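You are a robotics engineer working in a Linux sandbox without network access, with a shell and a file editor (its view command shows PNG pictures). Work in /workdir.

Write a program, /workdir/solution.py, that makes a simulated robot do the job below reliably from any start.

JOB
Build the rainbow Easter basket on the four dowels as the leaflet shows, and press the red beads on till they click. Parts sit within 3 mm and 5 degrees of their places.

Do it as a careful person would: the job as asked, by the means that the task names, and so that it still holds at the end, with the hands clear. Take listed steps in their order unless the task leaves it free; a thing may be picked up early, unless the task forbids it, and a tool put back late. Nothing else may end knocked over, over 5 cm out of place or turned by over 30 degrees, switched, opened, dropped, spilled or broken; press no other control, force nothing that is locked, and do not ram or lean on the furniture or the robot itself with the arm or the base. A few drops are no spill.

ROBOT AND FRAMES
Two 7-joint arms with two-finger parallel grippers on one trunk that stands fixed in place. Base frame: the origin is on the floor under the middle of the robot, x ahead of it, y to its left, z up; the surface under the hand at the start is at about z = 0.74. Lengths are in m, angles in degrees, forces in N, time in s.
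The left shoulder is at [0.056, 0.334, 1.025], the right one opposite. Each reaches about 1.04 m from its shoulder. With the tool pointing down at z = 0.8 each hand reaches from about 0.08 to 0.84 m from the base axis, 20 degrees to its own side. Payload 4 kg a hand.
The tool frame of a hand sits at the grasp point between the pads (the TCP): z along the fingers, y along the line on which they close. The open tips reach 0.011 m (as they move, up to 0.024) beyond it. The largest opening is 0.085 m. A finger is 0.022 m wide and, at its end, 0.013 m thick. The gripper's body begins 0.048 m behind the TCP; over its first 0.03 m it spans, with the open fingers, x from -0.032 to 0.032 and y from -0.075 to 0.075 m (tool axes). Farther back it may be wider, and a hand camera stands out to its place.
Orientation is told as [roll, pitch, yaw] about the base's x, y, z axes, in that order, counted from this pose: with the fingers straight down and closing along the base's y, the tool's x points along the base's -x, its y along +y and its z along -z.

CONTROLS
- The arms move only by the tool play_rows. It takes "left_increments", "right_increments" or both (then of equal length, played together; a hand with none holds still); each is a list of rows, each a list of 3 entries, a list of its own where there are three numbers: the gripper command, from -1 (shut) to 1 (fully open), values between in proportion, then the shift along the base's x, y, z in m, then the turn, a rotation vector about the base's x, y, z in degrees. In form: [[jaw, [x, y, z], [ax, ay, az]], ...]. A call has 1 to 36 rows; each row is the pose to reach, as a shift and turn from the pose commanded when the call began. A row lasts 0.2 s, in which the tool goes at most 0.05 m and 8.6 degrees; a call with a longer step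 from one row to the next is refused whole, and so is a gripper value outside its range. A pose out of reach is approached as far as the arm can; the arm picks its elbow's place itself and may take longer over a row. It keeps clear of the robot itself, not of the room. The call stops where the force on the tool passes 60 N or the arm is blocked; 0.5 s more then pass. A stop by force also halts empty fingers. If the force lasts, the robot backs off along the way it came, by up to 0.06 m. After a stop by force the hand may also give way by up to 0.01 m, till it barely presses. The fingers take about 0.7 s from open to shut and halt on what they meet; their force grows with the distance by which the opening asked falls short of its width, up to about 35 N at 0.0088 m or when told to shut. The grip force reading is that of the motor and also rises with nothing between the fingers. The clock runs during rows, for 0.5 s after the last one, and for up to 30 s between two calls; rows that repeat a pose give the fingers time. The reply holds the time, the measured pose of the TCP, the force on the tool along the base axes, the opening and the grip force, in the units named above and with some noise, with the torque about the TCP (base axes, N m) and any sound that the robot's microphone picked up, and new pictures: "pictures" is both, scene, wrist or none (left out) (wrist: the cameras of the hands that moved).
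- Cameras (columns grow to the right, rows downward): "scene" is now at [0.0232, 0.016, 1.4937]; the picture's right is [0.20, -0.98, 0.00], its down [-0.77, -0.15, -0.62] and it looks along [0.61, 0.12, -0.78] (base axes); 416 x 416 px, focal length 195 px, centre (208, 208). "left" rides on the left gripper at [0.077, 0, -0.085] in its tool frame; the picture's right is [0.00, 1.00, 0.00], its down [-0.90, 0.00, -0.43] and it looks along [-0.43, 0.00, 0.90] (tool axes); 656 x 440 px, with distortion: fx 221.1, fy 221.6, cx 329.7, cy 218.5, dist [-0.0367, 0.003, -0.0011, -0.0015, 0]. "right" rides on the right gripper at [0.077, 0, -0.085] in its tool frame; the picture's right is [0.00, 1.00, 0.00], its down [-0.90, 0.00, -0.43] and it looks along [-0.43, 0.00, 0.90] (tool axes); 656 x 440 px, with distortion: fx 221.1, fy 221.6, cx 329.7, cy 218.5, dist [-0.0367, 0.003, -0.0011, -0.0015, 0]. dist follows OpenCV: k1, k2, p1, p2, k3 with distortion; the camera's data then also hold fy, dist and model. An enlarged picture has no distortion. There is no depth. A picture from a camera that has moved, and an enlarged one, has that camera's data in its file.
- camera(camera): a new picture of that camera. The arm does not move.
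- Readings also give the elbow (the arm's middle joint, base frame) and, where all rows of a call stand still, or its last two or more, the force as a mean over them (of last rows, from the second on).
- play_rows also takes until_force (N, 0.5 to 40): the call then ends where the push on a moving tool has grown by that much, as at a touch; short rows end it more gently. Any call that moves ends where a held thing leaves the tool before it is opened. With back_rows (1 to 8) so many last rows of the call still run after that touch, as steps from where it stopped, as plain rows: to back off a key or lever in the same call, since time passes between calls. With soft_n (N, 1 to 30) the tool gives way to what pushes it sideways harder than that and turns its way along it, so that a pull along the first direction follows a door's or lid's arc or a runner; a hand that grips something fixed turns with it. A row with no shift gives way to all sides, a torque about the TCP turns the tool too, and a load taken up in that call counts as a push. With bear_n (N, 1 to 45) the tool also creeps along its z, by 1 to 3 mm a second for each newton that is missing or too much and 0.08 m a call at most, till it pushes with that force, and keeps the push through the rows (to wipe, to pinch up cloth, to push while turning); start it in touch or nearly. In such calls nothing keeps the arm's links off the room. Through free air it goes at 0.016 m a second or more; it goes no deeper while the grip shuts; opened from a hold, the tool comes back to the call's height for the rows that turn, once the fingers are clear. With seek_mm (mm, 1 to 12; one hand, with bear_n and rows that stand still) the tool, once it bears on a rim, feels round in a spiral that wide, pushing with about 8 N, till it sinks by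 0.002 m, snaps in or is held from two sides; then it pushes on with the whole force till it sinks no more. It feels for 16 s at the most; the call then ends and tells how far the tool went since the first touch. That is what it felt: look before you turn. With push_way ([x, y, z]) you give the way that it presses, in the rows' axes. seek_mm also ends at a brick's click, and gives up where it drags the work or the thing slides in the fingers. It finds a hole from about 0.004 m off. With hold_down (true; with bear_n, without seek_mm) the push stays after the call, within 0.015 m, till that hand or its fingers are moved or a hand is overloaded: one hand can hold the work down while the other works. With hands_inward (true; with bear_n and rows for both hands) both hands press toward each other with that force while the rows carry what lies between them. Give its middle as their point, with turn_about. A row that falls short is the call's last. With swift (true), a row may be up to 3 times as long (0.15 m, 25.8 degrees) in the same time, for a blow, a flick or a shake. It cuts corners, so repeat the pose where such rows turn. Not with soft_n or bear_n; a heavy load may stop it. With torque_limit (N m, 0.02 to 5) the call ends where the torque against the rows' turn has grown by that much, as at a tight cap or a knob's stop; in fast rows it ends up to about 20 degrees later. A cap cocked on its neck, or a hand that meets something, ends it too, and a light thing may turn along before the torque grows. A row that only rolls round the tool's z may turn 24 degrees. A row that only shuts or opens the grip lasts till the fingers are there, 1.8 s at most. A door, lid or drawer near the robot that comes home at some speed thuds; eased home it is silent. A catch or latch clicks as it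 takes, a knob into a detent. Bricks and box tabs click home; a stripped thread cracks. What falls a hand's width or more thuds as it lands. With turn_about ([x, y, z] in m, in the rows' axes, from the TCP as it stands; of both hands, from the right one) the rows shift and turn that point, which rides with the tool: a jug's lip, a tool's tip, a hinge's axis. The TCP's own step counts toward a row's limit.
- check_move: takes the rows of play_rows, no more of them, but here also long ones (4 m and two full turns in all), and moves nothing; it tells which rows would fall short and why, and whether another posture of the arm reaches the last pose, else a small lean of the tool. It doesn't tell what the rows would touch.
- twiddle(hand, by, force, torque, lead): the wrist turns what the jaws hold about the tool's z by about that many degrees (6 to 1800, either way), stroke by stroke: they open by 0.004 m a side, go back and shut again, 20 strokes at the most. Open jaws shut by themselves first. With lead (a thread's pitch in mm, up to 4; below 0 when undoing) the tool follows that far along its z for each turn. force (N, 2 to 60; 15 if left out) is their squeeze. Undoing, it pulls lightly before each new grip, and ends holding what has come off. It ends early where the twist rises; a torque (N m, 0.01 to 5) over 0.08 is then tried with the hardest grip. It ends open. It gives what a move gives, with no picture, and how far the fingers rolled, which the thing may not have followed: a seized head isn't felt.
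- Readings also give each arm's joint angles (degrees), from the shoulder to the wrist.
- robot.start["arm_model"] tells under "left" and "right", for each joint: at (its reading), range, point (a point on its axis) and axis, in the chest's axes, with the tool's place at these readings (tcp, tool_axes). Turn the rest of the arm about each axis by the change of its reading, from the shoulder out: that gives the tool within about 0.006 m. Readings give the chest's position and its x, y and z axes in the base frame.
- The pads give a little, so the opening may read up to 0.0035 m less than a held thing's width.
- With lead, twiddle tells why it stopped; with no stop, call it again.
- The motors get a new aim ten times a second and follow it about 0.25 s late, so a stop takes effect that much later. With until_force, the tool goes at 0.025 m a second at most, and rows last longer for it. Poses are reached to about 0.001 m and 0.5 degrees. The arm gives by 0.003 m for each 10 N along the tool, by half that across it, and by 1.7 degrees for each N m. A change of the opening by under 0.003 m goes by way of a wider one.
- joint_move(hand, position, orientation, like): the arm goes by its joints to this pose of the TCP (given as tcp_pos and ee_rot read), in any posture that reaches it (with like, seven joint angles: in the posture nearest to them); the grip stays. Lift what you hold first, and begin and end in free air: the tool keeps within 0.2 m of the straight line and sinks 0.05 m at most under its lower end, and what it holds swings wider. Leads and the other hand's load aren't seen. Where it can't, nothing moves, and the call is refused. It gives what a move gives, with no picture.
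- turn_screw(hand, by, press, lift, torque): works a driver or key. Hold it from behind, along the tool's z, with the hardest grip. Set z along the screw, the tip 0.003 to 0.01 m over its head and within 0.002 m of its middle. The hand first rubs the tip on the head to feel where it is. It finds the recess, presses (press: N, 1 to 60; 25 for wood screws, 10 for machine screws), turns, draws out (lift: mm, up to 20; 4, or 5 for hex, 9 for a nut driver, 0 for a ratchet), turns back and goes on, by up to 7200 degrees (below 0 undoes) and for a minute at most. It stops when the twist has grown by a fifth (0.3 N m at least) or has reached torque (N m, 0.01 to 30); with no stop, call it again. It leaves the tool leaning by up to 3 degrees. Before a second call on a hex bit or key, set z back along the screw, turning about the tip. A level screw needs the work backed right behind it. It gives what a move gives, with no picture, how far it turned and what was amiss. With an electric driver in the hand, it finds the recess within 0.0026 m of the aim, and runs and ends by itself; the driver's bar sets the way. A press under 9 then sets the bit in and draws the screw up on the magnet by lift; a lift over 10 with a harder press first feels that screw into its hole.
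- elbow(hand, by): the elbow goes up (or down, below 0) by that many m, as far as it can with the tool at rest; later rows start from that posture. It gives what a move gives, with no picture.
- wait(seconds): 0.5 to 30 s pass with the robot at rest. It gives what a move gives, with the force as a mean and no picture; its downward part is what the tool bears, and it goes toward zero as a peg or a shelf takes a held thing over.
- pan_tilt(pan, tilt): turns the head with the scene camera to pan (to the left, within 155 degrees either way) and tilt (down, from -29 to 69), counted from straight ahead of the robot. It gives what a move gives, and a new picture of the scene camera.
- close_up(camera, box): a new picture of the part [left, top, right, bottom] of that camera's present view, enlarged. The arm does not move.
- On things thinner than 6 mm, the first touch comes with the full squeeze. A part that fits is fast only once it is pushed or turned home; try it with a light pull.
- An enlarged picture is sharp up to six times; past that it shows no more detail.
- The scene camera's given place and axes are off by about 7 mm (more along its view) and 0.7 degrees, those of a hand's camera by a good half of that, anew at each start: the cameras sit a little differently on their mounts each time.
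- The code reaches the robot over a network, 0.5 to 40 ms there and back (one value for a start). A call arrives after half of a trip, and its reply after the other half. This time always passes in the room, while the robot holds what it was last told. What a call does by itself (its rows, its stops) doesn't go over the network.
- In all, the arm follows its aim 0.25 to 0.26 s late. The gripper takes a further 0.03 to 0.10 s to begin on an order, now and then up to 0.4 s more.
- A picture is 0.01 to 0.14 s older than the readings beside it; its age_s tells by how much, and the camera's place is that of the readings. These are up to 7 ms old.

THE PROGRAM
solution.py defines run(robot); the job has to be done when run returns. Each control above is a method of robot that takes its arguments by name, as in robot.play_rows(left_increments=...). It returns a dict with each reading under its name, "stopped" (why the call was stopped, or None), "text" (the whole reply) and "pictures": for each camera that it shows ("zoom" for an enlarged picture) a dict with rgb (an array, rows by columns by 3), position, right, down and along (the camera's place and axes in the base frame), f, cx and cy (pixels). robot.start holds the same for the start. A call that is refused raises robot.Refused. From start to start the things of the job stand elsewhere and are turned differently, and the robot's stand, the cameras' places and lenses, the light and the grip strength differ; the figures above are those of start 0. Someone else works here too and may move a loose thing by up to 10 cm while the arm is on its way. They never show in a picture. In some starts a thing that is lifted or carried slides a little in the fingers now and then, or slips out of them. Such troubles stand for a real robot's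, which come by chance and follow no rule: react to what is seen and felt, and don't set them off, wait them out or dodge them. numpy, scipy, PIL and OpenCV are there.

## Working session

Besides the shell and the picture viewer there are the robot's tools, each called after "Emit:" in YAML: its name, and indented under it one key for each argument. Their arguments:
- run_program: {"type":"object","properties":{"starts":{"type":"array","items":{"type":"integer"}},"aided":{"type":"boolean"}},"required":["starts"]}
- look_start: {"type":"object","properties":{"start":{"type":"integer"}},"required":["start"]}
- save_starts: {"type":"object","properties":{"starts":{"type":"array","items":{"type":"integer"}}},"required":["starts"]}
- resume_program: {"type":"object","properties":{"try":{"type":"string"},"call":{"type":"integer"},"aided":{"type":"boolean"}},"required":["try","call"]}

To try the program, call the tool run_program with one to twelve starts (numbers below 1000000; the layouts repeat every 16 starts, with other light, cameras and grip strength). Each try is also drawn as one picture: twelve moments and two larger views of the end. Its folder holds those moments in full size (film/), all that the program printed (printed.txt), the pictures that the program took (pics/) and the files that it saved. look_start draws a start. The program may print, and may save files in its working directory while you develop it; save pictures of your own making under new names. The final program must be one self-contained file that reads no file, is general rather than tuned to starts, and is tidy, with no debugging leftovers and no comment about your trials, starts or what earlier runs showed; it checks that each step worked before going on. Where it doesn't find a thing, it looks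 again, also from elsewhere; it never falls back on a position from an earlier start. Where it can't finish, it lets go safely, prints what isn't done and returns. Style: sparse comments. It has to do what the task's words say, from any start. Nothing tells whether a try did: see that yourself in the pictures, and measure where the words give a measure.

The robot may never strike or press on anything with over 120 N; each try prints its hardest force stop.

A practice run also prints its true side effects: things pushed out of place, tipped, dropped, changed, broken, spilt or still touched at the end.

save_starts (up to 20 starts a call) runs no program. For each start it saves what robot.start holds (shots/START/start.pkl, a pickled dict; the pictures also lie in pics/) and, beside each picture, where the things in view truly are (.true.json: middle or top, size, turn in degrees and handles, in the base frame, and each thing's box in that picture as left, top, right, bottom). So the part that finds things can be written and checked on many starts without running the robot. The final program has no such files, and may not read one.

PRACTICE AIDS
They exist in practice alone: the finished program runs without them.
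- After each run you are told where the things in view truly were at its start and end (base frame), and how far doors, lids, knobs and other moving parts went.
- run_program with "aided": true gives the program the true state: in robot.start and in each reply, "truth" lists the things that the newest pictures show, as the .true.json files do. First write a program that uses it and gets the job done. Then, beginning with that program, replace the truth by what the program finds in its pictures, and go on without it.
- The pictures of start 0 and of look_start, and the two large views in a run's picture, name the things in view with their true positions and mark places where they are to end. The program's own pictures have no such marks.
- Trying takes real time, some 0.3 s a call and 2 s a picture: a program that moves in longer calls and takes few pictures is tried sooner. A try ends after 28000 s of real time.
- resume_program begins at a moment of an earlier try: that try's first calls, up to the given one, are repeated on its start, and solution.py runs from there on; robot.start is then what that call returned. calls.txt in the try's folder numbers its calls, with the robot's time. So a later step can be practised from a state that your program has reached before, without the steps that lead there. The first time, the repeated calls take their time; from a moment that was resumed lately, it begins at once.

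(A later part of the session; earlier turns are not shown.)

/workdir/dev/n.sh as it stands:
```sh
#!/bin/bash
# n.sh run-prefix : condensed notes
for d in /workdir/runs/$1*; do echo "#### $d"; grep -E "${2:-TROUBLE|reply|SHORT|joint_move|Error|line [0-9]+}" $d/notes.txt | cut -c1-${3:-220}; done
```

Emit:
run_program:
  starts: [1,2,11,14,0,9]
  aided: true

```text
start 1: the program ran to its end; ended at 232 s after 134 calls; force stops 0; side effects: none; picture: runs/014_start1/film.png
truly, at the start (base frame, m): dowel base middle [0.452, 0.075, 0.794], turned -90.0 degrees; basket slat middle [0.433, -0.195, 0.752], turned 10.0 degrees; basket slat middle [0.488, 0.254, 0.752], turned 89.0 degrees; basket slat middle [0.735, 0.069, 0.744], turned 94.0 degrees; basket slat middle [0.666, 0.299, 0.752], turned -84.0 degrees; basket slat middle [0.404, 0.251, 0.752], turned -81.0 degrees; basket slat middle [0.557, -0.125, 0.752], turned -92.0 degrees; basket slat middle [0.557, 0.275, 0.752], turned -92.0 degrees; basket slat middle [0.542, -0.325, 0.752], turned -6.0 degrees; basket slat middle [0.692, -0.097, 0.752], turned 77.0 degrees; basket slat middle [0.449, 0.275, 0.752], turned -90.0 degrees; basket slat middle [0.348, -0.085, 0.749], turned 88.0 degrees; basket slat middle [0.407, 0.465, 0.752], turned -125.0 degrees; basket hoop middle [0.625, 0.075, 0.792], turned -90.0 degrees; wooden bead middle [0.716, 0.207, 0.749], turned -16.0 degrees; wooden bead middle [0.546, 0.476, 0.757], turned 89.0 degrees
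truly, at the end (base frame, m): dowel base middle [0.452, 0.075, 0.794], turned -90.0 degrees; basket slat middle [0.433, -0.195, 0.752], turned 10.0 degrees; basket slat middle [0.488, 0.254, 0.752], turned 89.0 degrees; basket slat middle [0.541, 0.394, 0.752], turned 180.0 degrees; basket slat middle [0.666, 0.299, 0.752], turned -84.0 degrees; basket slat middle [0.404, 0.251, 0.752], turned -81.0 degrees; basket slat middle [0.557, -0.125, 0.752], turned -92.0 degrees; basket slat middle [0.557, 0.275, 0.752], turned -92.0 degrees; basket slat middle [0.542, -0.325, 0.752], turned -6.0 degrees; basket slat middle [0.692, -0.097, 0.752], turned 77.0 degrees; basket slat middle [0.449, 0.275, 0.752], turned -90.0 degrees; basket slat middle [0.636, -0.087, 0.752], turned 90.0 degrees; basket slat middle [0.407, 0.465, 0.752], turned -125.0 degrees; basket hoop middle [0.625, 0.075, 0.792], turned -90.0 degrees; wooden bead middle [0.546, 0.476, 0.757], turned 89.0 degrees; blue t-shirt middle [0.461, -0.638, 0.763]
time 232 calls 134 troubles 0

start 2: the program ran to its end; ended at 289 s after 156 calls; force stops 0; side effects: none; picture: runs/014_start2/film.png
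truly, at the start (base frame, m): dowel base middle [0.302, 0.075, 0.794], turned -90.0 degrees; basket slat middle [0.299, -0.125, 0.752], turned -90.0 degrees; basket slat middle [0.408, 0.449, 0.752], turned -135.0 degrees; basket slat middle [0.422, -0.263, 0.752], turned -91.0 degrees; basket slat middle [0.498, 0.334, 0.752], turned 84.0 degrees; basket slat middle [0.286, 0.395, 0.752], turned -128.0 degrees; basket slat middle [0.581, -0.005, 0.744], turned -88.0 degrees; basket slat middle [0.407, 0.308, 0.752], turned -78.0 degrees; basket slat middle [0.564, -0.212, 0.751], turned 34.0 degrees; basket slat middle [0.245, -0.125, 0.752], turned -92.0 degrees; basket slat middle [0.195, 0.306, 0.744], turned 92.0 degrees; basket slat middle [0.366, -0.223, 0.752], turned 74.0 degrees; basket slat middle [0.564, 0.298, 0.744], turned -89.0 degrees; basket hoop middle [0.483, 0.038, 0.792], turned -4.0 degrees; wooden bead middle [0.304, 0.297, 0.757], turned -49.0 degrees; wooden bead middle [0.441, 0.17, 0.757], turned 171.0 degrees
truly, at the end (base frame, m): dowel base middle [0.302, 0.075, 0.794], turned -90.0 degrees; basket slat middle [0.299, -0.125, 0.752], turned -90.0 degrees; basket slat middle [0.408, 0.449, 0.752], turned -135.0 degrees; basket slat middle [0.422, -0.263, 0.752], turned -91.0 degrees; basket slat middle [0.498, 0.334, 0.752], turned 84.0 degrees; basket slat middle [0.286, 0.395, 0.752], turned -128.0 degrees; basket slat middle [0.439, -0.098, 0.752], turned -30.0 degrees; basket slat middle [0.407, 0.308, 0.752], turned -78.0 degrees; basket slat middle [0.564, -0.212, 0.751], turned 34.0 degrees; basket slat middle [0.245, -0.125, 0.752], turned -92.0 degrees; basket slat middle [0.358, 0.287, 0.752], turned 90.0 degrees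; basket slat middle [0.366, -0.223, 0.752], turned 74.0 degrees; basket slat middle [0.578, 0.298, 0.744], turned -90.0 degrees; basket hoop middle [0.483, 0.038, 0.792], turned -4.0 degrees; wooden bead middle [0.304, 0.297, 0.757], turned -49.0 degrees; wooden bead middle [0.441, 0.17, 0.757], turned 171.0 degrees
the fingers missed the pink slat
the pink slat is not where it was seen
the pink slat is not where it was seen
the pink slat is not where it was seen
time 289 calls 156 troubles 4

start 11: the program ran to its end; ended at 202 s after 107 calls; force stops 0; side effects: none; picture: runs/014_start11/film.png
truly, at the start (base frame, m): dowel base middle [0.352, 0.075, 0.794], turned -90.0 degrees; basket slat middle [0.248, 0.103, 0.744], turned -90.0 degrees; basket slat middle [0.479, 0.475, 0.752], turned 37.0 degrees; basket slat middle [0.511, -0.125, 0.752], turned -90.0 degrees; basket slat middle [0.594, 0.237, 0.752], turned 66.0 degrees; basket slat middle [0.295, 0.275, 0.752], turned -92.0 degrees; basket slat middle [0.457, -0.125, 0.752], turned -92.0 degrees; basket slat middle [0.457, 0.275, 0.752], turned -92.0 degrees; basket slat middle [0.565, -0.125, 0.752], turned -88.0 degrees; basket slat middle [0.328, -0.144, 0.752], turned 26.0 degrees; basket slat middle [0.366, 0.31, 0.752], turned 118.0 degrees; basket slat middle [0.34, -0.343, 0.752], turned -142.0 degrees; basket slat middle [0.511, 0.275, 0.752], turned -90.0 degrees; basket hoop middle [0.537, 0.058, 0.792], turned -46.0 degrees; wooden bead middle [0.632, 0.333, 0.749], turned -89.0 degrees; wooden bead middle [0.559, 0.367, 0.757], turned -37.0 degrees
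truly, at the end (base frame, m): dowel base middle [0.352, 0.075, 0.794], turned -90.0 degrees; basket slat middle [0.444, 0.394, 0.752], turned 0.0 degrees; basket slat middle [0.479, 0.475, 0.752], turned 37.0 degrees; basket slat middle [0.511, -0.125, 0.752], turned -90.0 degrees; basket slat middle [0.594, 0.237, 0.752], turned 66.0 degrees; basket slat middle [0.295, 0.275, 0.752], turned -92.0 degrees; basket slat middle [0.457, -0.125, 0.752], turned -92.0 degrees; basket slat middle [0.457, 0.275, 0.752], turned -92.0 degrees; basket slat middle [0.565, -0.125, 0.752], turned -88.0 degrees; basket slat middle [0.328, -0.144, 0.752], turned 26.0 degrees; basket slat middle [0.366, 0.31, 0.752], turned 118.0 degrees; basket slat middle [0.34, -0.343, 0.752], turned -142.0 degrees; basket slat middle [0.511, 0.275, 0.752], turned -90.0 degrees; basket hoop middle [0.537, 0.058, 0.792], turned -46.0 degrees; wooden bead middle [0.376, -0.231, 0.757], turned -86.0 degrees; blue t-shirt middle [0.36, -0.638, 0.763]
time 202 calls 107 troubles 0

start 14: the program ran to its end; ended at 144 s after 79 calls; force stops 0; side effects: none; picture: runs/014_start14/film.png
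truly, at the start (base frame, m): dowel base middle [0.367, 0.018, 0.794], turned -90.0 degrees; basket slat middle [0.366, -0.182, 0.752], turned -90.0 degrees; basket slat middle [0.417, 0.219, 0.752], turned -88.0 degrees; basket slat middle [0.558, -0.1, 0.752], turned -68.0 degrees; basket slat middle [0.449, 0.442, 0.752], turned 71.0 degrees; basket slat middle [0.309, 0.218, 0.752], turned -92.0 degrees; basket slat middle [0.383, -0.331, 0.752], turned 172.0 degrees; basket slat middle [0.619, 0.267, 0.752], turned 114.0 degrees; basket slat middle [0.442, -0.208, 0.752], turned 88.0 degrees; basket slat middle [0.312, -0.182, 0.752], turned -92.0 degrees; basket slat middle [0.363, 0.218, 0.752], turned -90.0 degrees; basket slat middle [0.254, -0.175, 0.744], turned -90.0 degrees; basket slat middle [0.525, 0.219, 0.752], turned -90.0 degrees; basket hoop middle [0.553, 0.059, 0.792], turned -168.0 degrees; wooden bead middle [0.486, 0.189, 0.757], turned -40.0 degrees; wooden bead middle [0.602, 0.173, 0.757], turned 144.0 degrees
truly, at the end (base frame, m): dowel base middle [0.367, 0.018, 0.794], turned -90.0 degrees; basket slat middle [0.366, -0.182, 0.752], turned -90.0 degrees; basket slat middle [0.417, 0.219, 0.752], turned -88.0 degrees; basket slat middle [0.558, -0.1, 0.752], turned -68.0 degrees; basket slat middle [0.449, 0.442, 0.752], turned 71.0 degrees; basket slat middle [0.309, 0.218, 0.752], turned -92.0 degrees; basket slat middle [0.383, -0.331, 0.752], turned 172.0 degrees; basket slat middle [0.619, 0.267, 0.752], turned 114.0 degrees; basket slat middle [0.442, -0.208, 0.752], turned 88.0 degrees; basket slat middle [0.312, -0.182, 0.752], turned -92.0 degrees; basket slat middle [0.363, 0.218, 0.752], turned -90.0 degrees;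 basket slat middle [0.497, -0.173, 0.752], turned -90.0 degrees; basket slat middle [0.525, 0.219, 0.752], turned -90.0 degrees; basket hoop middle [0.553, 0.059, 0.792], turned -168.0 degrees; wooden bead middle [0.486, 0.189, 0.757], turned -40.0 degrees; wooden bead middle [0.553, -0.282, 0.757], turned -178.0 degrees
time 144 calls 79 troubles 0

start 0: the program ran to its end; ended at 357 s after 236 calls; force stops 0; side effects: basket bead1 on the floor; picture: runs/014_start0/film.png
truly, at the start (base frame, m): dowel base middle [0.505, 0.126, 0.794], turned -90.0 degrees; basket slat middle [0.664, -0.252, 0.752], turned 53.0 degrees; basket slat middle [0.555, 0.326, 0.752], turned -88.0 degrees; basket slat middle [0.665, -0.073, 0.752], turned -90.0 degrees; basket slat middle [0.657, 0.242, 0.752], turned -171.0 degrees; basket slat middle [0.467, 0.527, 0.752], turned -147.0 degrees; basket slat middle [0.611, -0.074, 0.752], turned -92.0 degrees; basket slat middle [0.638, 0.519, 0.752], turned 19.0 degrees; basket slat middle [0.719, -0.073, 0.752], turned -88.0 degrees; basket slat middle [0.509, -0.284, 0.752], turned -3.0 degrees; basket slat middle [0.466, 0.321, 0.752], turned 58.0 degrees; basket slat middle [0.542, -0.034, 0.752], turned -59.0 degrees; basket slat middle [0.65, 0.401, 0.752], turned -97.0 degrees; basket hoop middle [0.712, 0.114, 0.792], turned -69.0 degrees; wooden bead middle [0.605, 0.335, 0.757], turned -150.0 degrees; wooden bead middle [0.692, 0.433, 0.757], turned 69.0 degrees
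truly, at the end (base frame, m): dowel base middle [0.505, 0.126, 0.794], turned -90.0 degrees; basket slat middle [0.664, -0.252, 0.752], turned 53.0 degrees; basket slat middle [0.555, 0.326, 0.752], turned -88.0 degrees; basket slat middle [0.665, -0.073, 0.752], turned -90.0 degrees; basket slat middle [0.657, 0.242, 0.752], turned -171.0 degrees; basket slat middle [0.467, 0.527, 0.752], turned -147.0 degrees; basket slat middle [0.615, -0.074, 0.752], turned -89.0 degrees; basket slat middle [0.638, 0.519, 0.752], turned 19.0 degrees; basket slat middle [0.719, -0.073, 0.752], turned -88.0 degrees; basket slat middle [0.509, -0.284, 0.752], turned -3.0 degrees; basket slat middle [0.466, 0.321, 0.752], turned 58.0 degrees; basket slat middle [0.543, -0.033, 0.752], turned -57.0 degrees; basket slat middle [0.65, 0.401, 0.752], turned -96.0 degrees; basket hoop middle [0.573, -0.11, 0.804], turned -105.0 degrees; wooden bead middle [0.604, 0.468, 0.757], turned -145.0 degrees; wooden bead middle [0.476, -0.082, 0.757], turned -47.0 degrees
time 357 calls 236 troubles 0

start 9: the program ran to its end; ended at 295 s after 200 calls; force stops 0; side effects: none; picture: runs/014_start9/film.png
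truly, at the start (base frame, m): dowel base middle [0.35, 0.071, 0.794], turned -91.0 degrees; basket slat middle [0.342, -0.128, 0.752], turned -91.0 degrees; basket slat middle [0.399, 0.31, 0.752], turned 87.0 degrees; basket slat middle [0.51, -0.015, 0.752], turned 6.0 degrees; basket slat middle [0.567, 0.267, 0.752], turned -89.0 degrees; basket slat middle [0.528, 0.442, 0.752], turned 114.0 degrees; basket slat middle [0.379, -0.347, 0.752], turned -96.0 degrees; basket slat middle [0.459, 0.269, 0.752], turned -93.0 degrees; basket slat middle [0.509, -0.128, 0.752], turned -16.0 degrees; basket slat middle [0.288, -0.127, 0.752], turned -93.0 degrees; basket slat middle [0.351, 0.272, 0.752], turned -91.0 degrees; basket slat middle [0.396, -0.13, 0.752], turned -89.0 degrees; basket slat middle [0.513, 0.268, 0.752], turned -91.0 degrees; basket hoop middle [0.577, 0.109, 0.792], turned -174.0 degrees; wooden bead middle [0.448, 0.372, 0.757], turned 137.0 degrees; wooden bead middle [0.28, 0.296, 0.757], turned -147.0 degrees
truly, at the end (base frame, m): dowel base middle [0.35, 0.071, 0.794], turned -91.0 degrees; basket slat middle [0.342, -0.128, 0.752], turned -91.0 degrees; basket slat middle [0.399, 0.31, 0.752], turned 86.0 degrees; basket slat middle [0.51, -0.015, 0.752], turned 6.0 degrees; basket slat middle [0.569, 0.267, 0.752], turned -88.0 degrees; basket slat middle [0.528, 0.442, 0.752], turned 114.0 degrees; basket slat middle [0.379, -0.347, 0.752], turned -96.0 degrees; basket slat middle [0.462, 0.269, 0.752], turned -92.0 degrees; basket slat middle [0.509, -0.128, 0.752], turned -16.0 degrees; basket slat middle [0.288, -0.127, 0.752], turned -93.0 degrees; basket slat middle [0.351, 0.272, 0.752], turned -91.0 degrees; basket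 slat middle [0.396, -0.13, 0.752], turned -89.0 degrees; basket slat middle [0.519, 0.27, 0.752], turned -93.0 degrees; basket hoop middle [0.476, 0.221, 0.802], turned -157.0 degrees; wooden bead middle [0.42, 0.291, 0.758], turned 126.0 degrees; blue t-shirt middle [0.36, -0.638, 0.763]
no hand can get at the red bead
no hand can get at the red bead
time 295 calls 200 troubles 2
```

```bash
cd /workdir; dev/n.sh 014_start[12] '=====|shift|TROUBLE|reply|SHORT|topple|pick|grasp.*False' 170 | grep -v "= .*0.752 ]$" ; dev/n.sh 014_start[09] 'TRUTH|TROUBLE|heard' 250
```

```text
#### /workdir/runs/014_start1
[57 99s] grasp pink slat [ 0.3466 -0.0851  0.7499] y88.3 rp[-86.5  -0.5] right direct=False lean[ 0. -0.] off0.000 bite0.5 room14 span0.0101 tw48 4.8s
[62 112s] shift right at [ 0.3463 -0.0858  0.7742] F[ 0.5  0.3 -0.9] w0.0245 by [ 0.      0.0003 -0.011 ]
[65 115s] pick True right at [ 0.3461 -0.0861  0.8157] F[1.  0.1 0.3] w0.0089 hold z 0.0238 planned 0.0237
[67 124s] shift right at [ 0.6212 -0.0867  0.7839] F[ 0.5 -0.5  0. ] w0.0089 by [-0.    -0.    -0.027]
[71 128s] topple right at [ 0.6461 -0.0871  0.7844] F[-0.5  0.2 -0.3] w0.0401
[79 136s] grasp pink slat [ 0.6243 -0.0861  0.7578] y90.0 rp[89.6 -0.3] right direct=False lean[0. 0.] off-0.000 bite3.5 room14 span0.0091 tw67 11.1s
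[86 156s] shift right at [ 0.6242 -0.0867  0.7796] F[ 0.2 -0.5  1. ] w0.0235 by [-0.      0.0001 -0.0125]
[89 159s] pick True right at [ 0.6255 -0.0878  0.8216] F[-0.3 -0.8 -0.4] w0.009 hold z 0.0222 planned 0.0210
[91 166s] shift right at [ 0.6192 -0.0874  0.78  ] F[-1.3 -0.9  1.1] w0.009 by [-0.    -0.    -0.027]
[95 171s] topple right at [ 0.6458 -0.0877  0.7832] F[ 0.1 -0.4  1.1] w0.0401
[103 178s] grasp blue slat [0.7337 0.069  0.752 ] y96.0 rp[ 0. -0.] left direct=False lean[-12.  -1.] off0.051 bite0.7 room14 span0.0180 tw-72 4.6s
[110 195s] grasp blue slat [0.7346 0.0687 0.7445] y94.0 rp[ 0. -0.] left direct=False lean[-6. -0.] off0.052 bite2.4 room9 span0.0180 tw-71 4.4s
[118 208s] shift left at [0.7305 0.1244 0.7661] F[ 0.1  0.2 -0.4] w0.0273 by [ 0.0001 -0.0012 -0.0116]
[121 211s] pick True left at [0.7312 0.1235 0.8074] F[-0.3  0.2 -0.2] w0.0181 hold z 0.0273 planned 0.0275
[123 220s] shift left at [0.4859 0.3941 0.7743] F[-0.5  0.2  0.3] w0.0181 by [-0.    -0.    -0.027]
#### /workdir/runs/014_start11
[73 124s] grasp purple slat [0.2504 0.1033 0.752 ] y92.0 rp[ 0. -0.] right direct=False lean[30.  1.] off-0.022 bite-2.9 room5 span0.0180 tw36 5.9s
[79 149s] grasp purple slat [0.2484 0.1034 0.7445] y89.8 rp[ 0. -0.] left direct=False lean[-12.   0.] off-0.051 bite1.2 room5 span0.0180 tw-42 5.7s
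[87 170s] shift left at [0.2465 0.0591 0.7736] F[-0.5  0.1 -0.3] w0.0228 by [-0.     -0.0023 -0.0108]
[88 172s] shift left at [0.2438 0.0586 0.7736] F[ 1.6 -1.4  2.6] w0.0228 by [-0.0035  0.      0.    ]
[89 173s] shift left at [0.2395 0.0588 0.7734] F[ 0.  -0.7  2.4] w0.0228 by [-0.0035  0.      0.    ]
[90 174s] shift left at [0.2359 0.059  0.7713] F[0.3 0.6 0.3] w0.0228 by [-0.0035  0.      0.    ]
[91 176s] shift left at [0.2328 0.0587 0.7693] F[-0.5 -0.1  0.3] w0.0228 by [-0.0035  0.      0.    ]
[95 180s] pick False left at [0.233  0.0569 0.8115] F[-0.5  1.  -0.7] w0.018 hold z 0.0162 planned 0.0124
[97 191s] shift left at [0.4887 0.3939 0.7785] F[-0.9  1.   1.4] w0.018 by [-0.    -0.    -0.027]
#### /workdir/runs/014_start14
[56 104s] grasp pink slat [ 0.254  -0.1749  0.7445] y90.4 rp[ 0. -0.] right direct=False lean[ 0. -0.] off-0.052 bite3.5 room9 span0.0180 tw44 4.0s
[61 116s] shift right at [ 0.2543 -0.1219  0.7717] F[0.4 0.  1.9] w0.0274 by [-0.      0.     -0.0125]
[62 117s] shift right at [ 0.2505 -0.1219  0.7711] F[-0.1  0.1 -0.3] w0.0274 by [-0.0035 -0.     -0.    ]
[63 119s] shift right at [ 0.247  -0.1219  0.768 ] F[-1.2 -0.3 -0.4] w0.0274 by [-0.0035 -0.     -0.    ]
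[67 123s] pick True right at [ 0.247  -0.1218  0.8107] F[ 0.2  0.5 -0.8] w0.0179 hold z 0.0243 planned 0.0209
[69 131s] shift right at [ 0.4977 -0.1196  0.7768] F[-0.5  0.6  0.4] w0.0179 by [-0.    -0.    -0.027]
#### /workdir/runs/014_start2
[55 101s] grasp green slat [ 0.5802 -0.005   0.7445] y91.7 rp[ 0. -0.] left direct=False lean[ 0. -0.] off-0.052 bite3.5 room9 span0.0180 tw-52 7.3s
[60 116s] shift left at [ 0.5815 -0.056   0.7657] F[-0.3 -1.  -0.4] w0.027 by [ 0.      0.     -0.0124]
[63 119s] pick True left at [ 0.581  -0.0565  0.8079] F[-0.2  0.9 -0.9] w0.0182 hold z 0.0212 planned 0.0209
[65 129s] shift left at [ 0.4838 -0.1242  0.7743] F[-0.2  0.5  0. ] w0.0182 by [-0.    -0.    -0.027]
[80 148s] grasp pink slat [0.5644 0.2981 0.7445] y91.3 rp[ 0. -0.] left direct=False lean[ 0. -0.] off-0.052 bite3.5 room9 span0.0180 tw90 4.7s
[86 165s] shift left at [0.5632 0.3502 0.7716] F[-0.1  0.6  0.4] w0.0268 by [-0.    -0.    -0.012]
[87 166s] shift left at [0.5663 0.3503 0.7715] F[-1.8 -0.1  3.8] w0.0268 by [ 0.0035  0.0001 -0.    ]
[88 168s] shift left at [0.5702 0.3505 0.772 ] F[-1.9 -0.5  3.7] w0.0268 by [ 0.0035  0.0001 -0.    ]
[89 169s] shift left at [0.5735 0.3508 0.7725] F[-0.9  0.4  3.2] w0.0268 by [ 0.0035  0.0001 -0.    ]
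[90 170s] shift left at [0.5769 0.351  0.7723] F[-1.5 -0.2  1.7] w0.0268 by [ 0.0035  0.0001 -0.    ]
[91 172s] shift left at [0.5805 0.3514 0.7724] F[-0.6 -0.2  2.3] w0.0268 by [ 0.0035  0.0001 -0.    ]
[92 173s] shift left at [0.5835 0.3514 0.7724] F[-0.8 -0.8  2.8] w0.0268 by [ 0.0035  0.0001 -0.    ]
[93 174s] shift left at [0.588  0.3509 0.7727] F[ 1.2 -0.8  1.2] w0.0268 by [ 0.0035  0.0001 -0.    ]
[94 176s] shift left at [0.5912 0.351  0.7726] F[-0.4  0.   3. ] w0.0268 by [ 0.0035  0.0001 -0.    ]
[96 177s] TROUBLE in pick the fingers missed the pink slat
[98 180s] grasp pink slat [0.5643 0.2981 0.7445] y91.3 rp[0. 0.] left direct=False lean[-0. -0.] off0.052 bite3.5 room9 span0.0180 tw-91 5.3s
[105 194s] TROUBLE in inspect the pink slat is not where it was seen
[105 194s] grasp pink slat [0.5643 0.2981 0.7445] y91.3 rp[0. 0.] left direct=False lean[-0. -0.] off0.052 bite3.5 room9 span0.0180 tw-91 4.8s
[111 206s] TROUBLE in inspect the pink slat is not where it was seen
[111 206s] grasp pink slat [0.5643 0.2981 0.7445] y91.3 rp[0. 0.] left direct=False lean[-0. -0.] off0.052 bite3.5 room9 span0.0180 tw-91 5.1s
[117 217s] TROUBLE in inspect the pink slat is not where it was seen
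[117 217s] grasp orange slat [0.1982 0.307  0.752 ] y92.0 rp[ 0. -0.] right direct=False lean[20.  1.] off0.000 bite-0.8 room14 span0.0180 tw18 3.3s
[124 237s] grasp orange slat [0.1955 0.3063 0.7445] y91.7 rp[ 0. -0.] right direct=False lean[12.  0.] off0.051 bite1.2 room9 span0.0180 tw17 3.2s
[133 250s] shift right at [0.1962 0.2481 0.7734] F[0.3 0.8 0.8] w0.0277 by [-0.0001  0.0024 -0.0113]
[134 251s] shift right at [0.1933 0.2479 0.7734] F[ 1.4 -0.7  2. ] w0.0277 by [-0.0035 -0.0001 -0.    ]
[135 253s] shift right at [0.1895 0.2473 0.7736] F[ 0.1 -0.6  1.5] w0.0277 by [-0.0035 -0.0001 -0.    ]
[136 254s] shift right at [0.1853 0.2476 0.7721] F[-0.8 -0.6  0.2] w0.0272 by [-0.0035 -0.0001 -0.    ]
[137 255s] shift right at [0.1827 0.2475 0.7706] F[-0.3  0.4  0. ] w0.0276 by [-0.0035 -0.0001 -0.    ]
[138 256s]    reply: right hand out of reach, approached as far as the arm can: row 2 (row 2: the arm would meet the robot's body; short by 0.0 m and 0.0 degrees)
[138 256s] shift right at [0.1814 0.2479 0.7696] F[-0.7 -0.1  0.9] w0.0276 by [-0.0035 -0.0001 -0.    ]
[142 260s] pick False right at [0.1807 0.2477 0.8124] F[ 0.3 -0.1 -0.4] w0.0179 hold z 0.0372 planned 0.0340
[144 268s] shift right at [0.3589 0.2271 0.7788] F[ 0.4 -0.2 -0.2] w0.0179 by [-0.    -0.    -0.027]
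#### /workdir/runs/014_start0
[58 102s] TRUTH [([0.605, 0.335, 0.757], -150.0, 0), ([0.402, -0.215, 0.749], 175.0, 0)]
[71 131s]    reply: heard: thud
[77 138s] DROPPED at [ 0.485  -0.1398  0.7726] 0.1 TRUTH [([0.593, -0.146, 0.759], 64.0, 73), ([0.431, -0.171, 0.757], 103.0, 0)]
[85 154s] TRUTH [([0.593, -0.146, 0.759], 64.0, 73), ([0.431, -0.171, 0.757], 103.0, 0)]
[102 178s] DROPPED at [ 0.5152 -0.1248  0.7755] 0.03 TRUTH [([0.476, -0.082, 0.757], -47.0, 121), ([0.431, -0.171, 0.757], 103.0, 0)]
[112 190s] TRUTH [([0.605, 0.335, 0.757], -150.0, 0), ([0.476, -0.082, 0.757], -47.0, 121)]
[130 214s] DROPPED at [0.613  0.2922 0.7729] 0.1 TRUTH [([0.604, 0.468, 0.757], -145.0, 124), ([0.692, 0.433, 0.757], 69.0, 0)]
[136 221s] TRUTH [([0.604, 0.468, 0.757], -145.0, 124), ([0.692, 0.433, 0.757], 69.0, 0)]
[143 230s] TRUTH [([0.604, 0.468, 0.757], -145.0, 124), ([0.692, 0.433, 0.757], 69.0, 0)]
[155 251s]    reply: heard: thud
[161 257s] DROPPED at [ 0.485  -0.1558  0.7735] 0.1 TRUTH [([0.604, 0.468, 0.757], -145.0, 124), ([0.692, 0.433, 0.757], 69.0, 0)]
[167 263s] TRUTH [([0.604, 0.468, 0.757], -145.0, 124), ([0.692, 0.433, 0.757], 69.0, 0)]
[185 288s] DROPPED at [ 0.517  -0.1238  0.7741] 0.03 TRUTH [([0.604, 0.468, 0.757], -145.0, 124), ([0.692, 0.433, 0.757], 69.0, 0)]
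[191 296s] TRUTH [([0.604, 0.468, 0.757], -145.0, 124), ([0.692, 0.433, 0.757], 69.0, 0)]
[204 315s]    reply: heard: thud
[205 316s]    reply: heard: thud
[210 320s] DROPPED at [0.517  0.4362 0.7722] 0.1 TRUTH [([0.604, 0.468, 0.757], -145.0, 124), ([0.268, 0.612, 0.009], -40.0, 0)]
[218 327s] TRUTH [([0.712, 0.114, 0.792], -69.0, 0)]
[235 351s] DROPPED at [ 0.5636 -0.1543  0.8501] 0.1 TRUTH [([0.573, -0.11, 0.804], -105.0, 3)]
#### /workdir/runs/014_start9
[58 100s] TRUTH [([0.448, 0.372, 0.757], 137.0, 0), ([0.28, 0.296, 0.757], -147.0, 0)]
[68 118s]    reply: heard: thud
[74 123s] DROPPED at [ 0.4873 -0.2525  0.7722] 0.1 TRUTH [([0.448, 0.372, 0.757], 137.0, 0), ([0.28, 0.296, 0.757], -147.0, 0)]
[81 129s] TRUTH [([0.448, 0.372, 0.757], 137.0, 0), ([0.28, 0.296, 0.757], -147.0, 0)]
[97 151s] DROPPED at [ 0.4553 -0.1725  0.7734] 0.03 TRUTH [([0.448, 0.372, 0.757], 137.0, 0), ([0.28, 0.296, 0.757], -147.0, 0)]
[103 156s] TRUTH [([0.448, 0.372, 0.757], 137.0, 0), ([0.28, 0.296, 0.757], -147.0, 0)]
[114 174s]    reply: heard: thud
[120 179s] DROPPED at [ 0.4393 -0.2685  0.7732] 0.1 TRUTH [([0.448, 0.372, 0.757], 137.0, 0), ([0.28, 0.296, 0.757], -147.0, 0)]
[126 186s] TRUTH [([0.448, 0.372, 0.757], 137.0, 0), ([0.28, 0.296, 0.757], -147.0, 0)]
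[133 196s] TRUTH [([0.448, 0.372, 0.757], 137.0, 0), ([0.28, 0.296, 0.757], -147.0, 0)]
[151 222s] DROPPED at [0.4087 0.1969 0.7747] 0.1 TRUTH [([0.448, 0.372, 0.757], 137.0, 0), ([0.421, 0.29, 0.758], 124.0, 74)]
[151 222s] TROUBLE in grasp no hand can get at the red bead
[158 230s] TRUTH [([0.448, 0.372, 0.757], 137.0, 0), ([0.421, 0.29, 0.758], 124.0, 74)]
[169 253s]    reply: heard: thud
[175 258s] DROPPED at [0.4073 0.1955 0.7733] 0.1 TRUTH [([0.43, 0.271, 0.757], -11.0, 131), ([0.421, 0.29, 0.758], 124.0, 74)]
[175 258s] TROUBLE in grasp no hand can get at the red bead
[181 267s] TRUTH [([0.577, 0.109, 0.792], -174.0, 0)]
[199 291s] DROPPED at [0.4553 0.1635 0.8498] 0.1 TRUTH [([0.476, 0.221, 0.802], -157.0, 9)]
```

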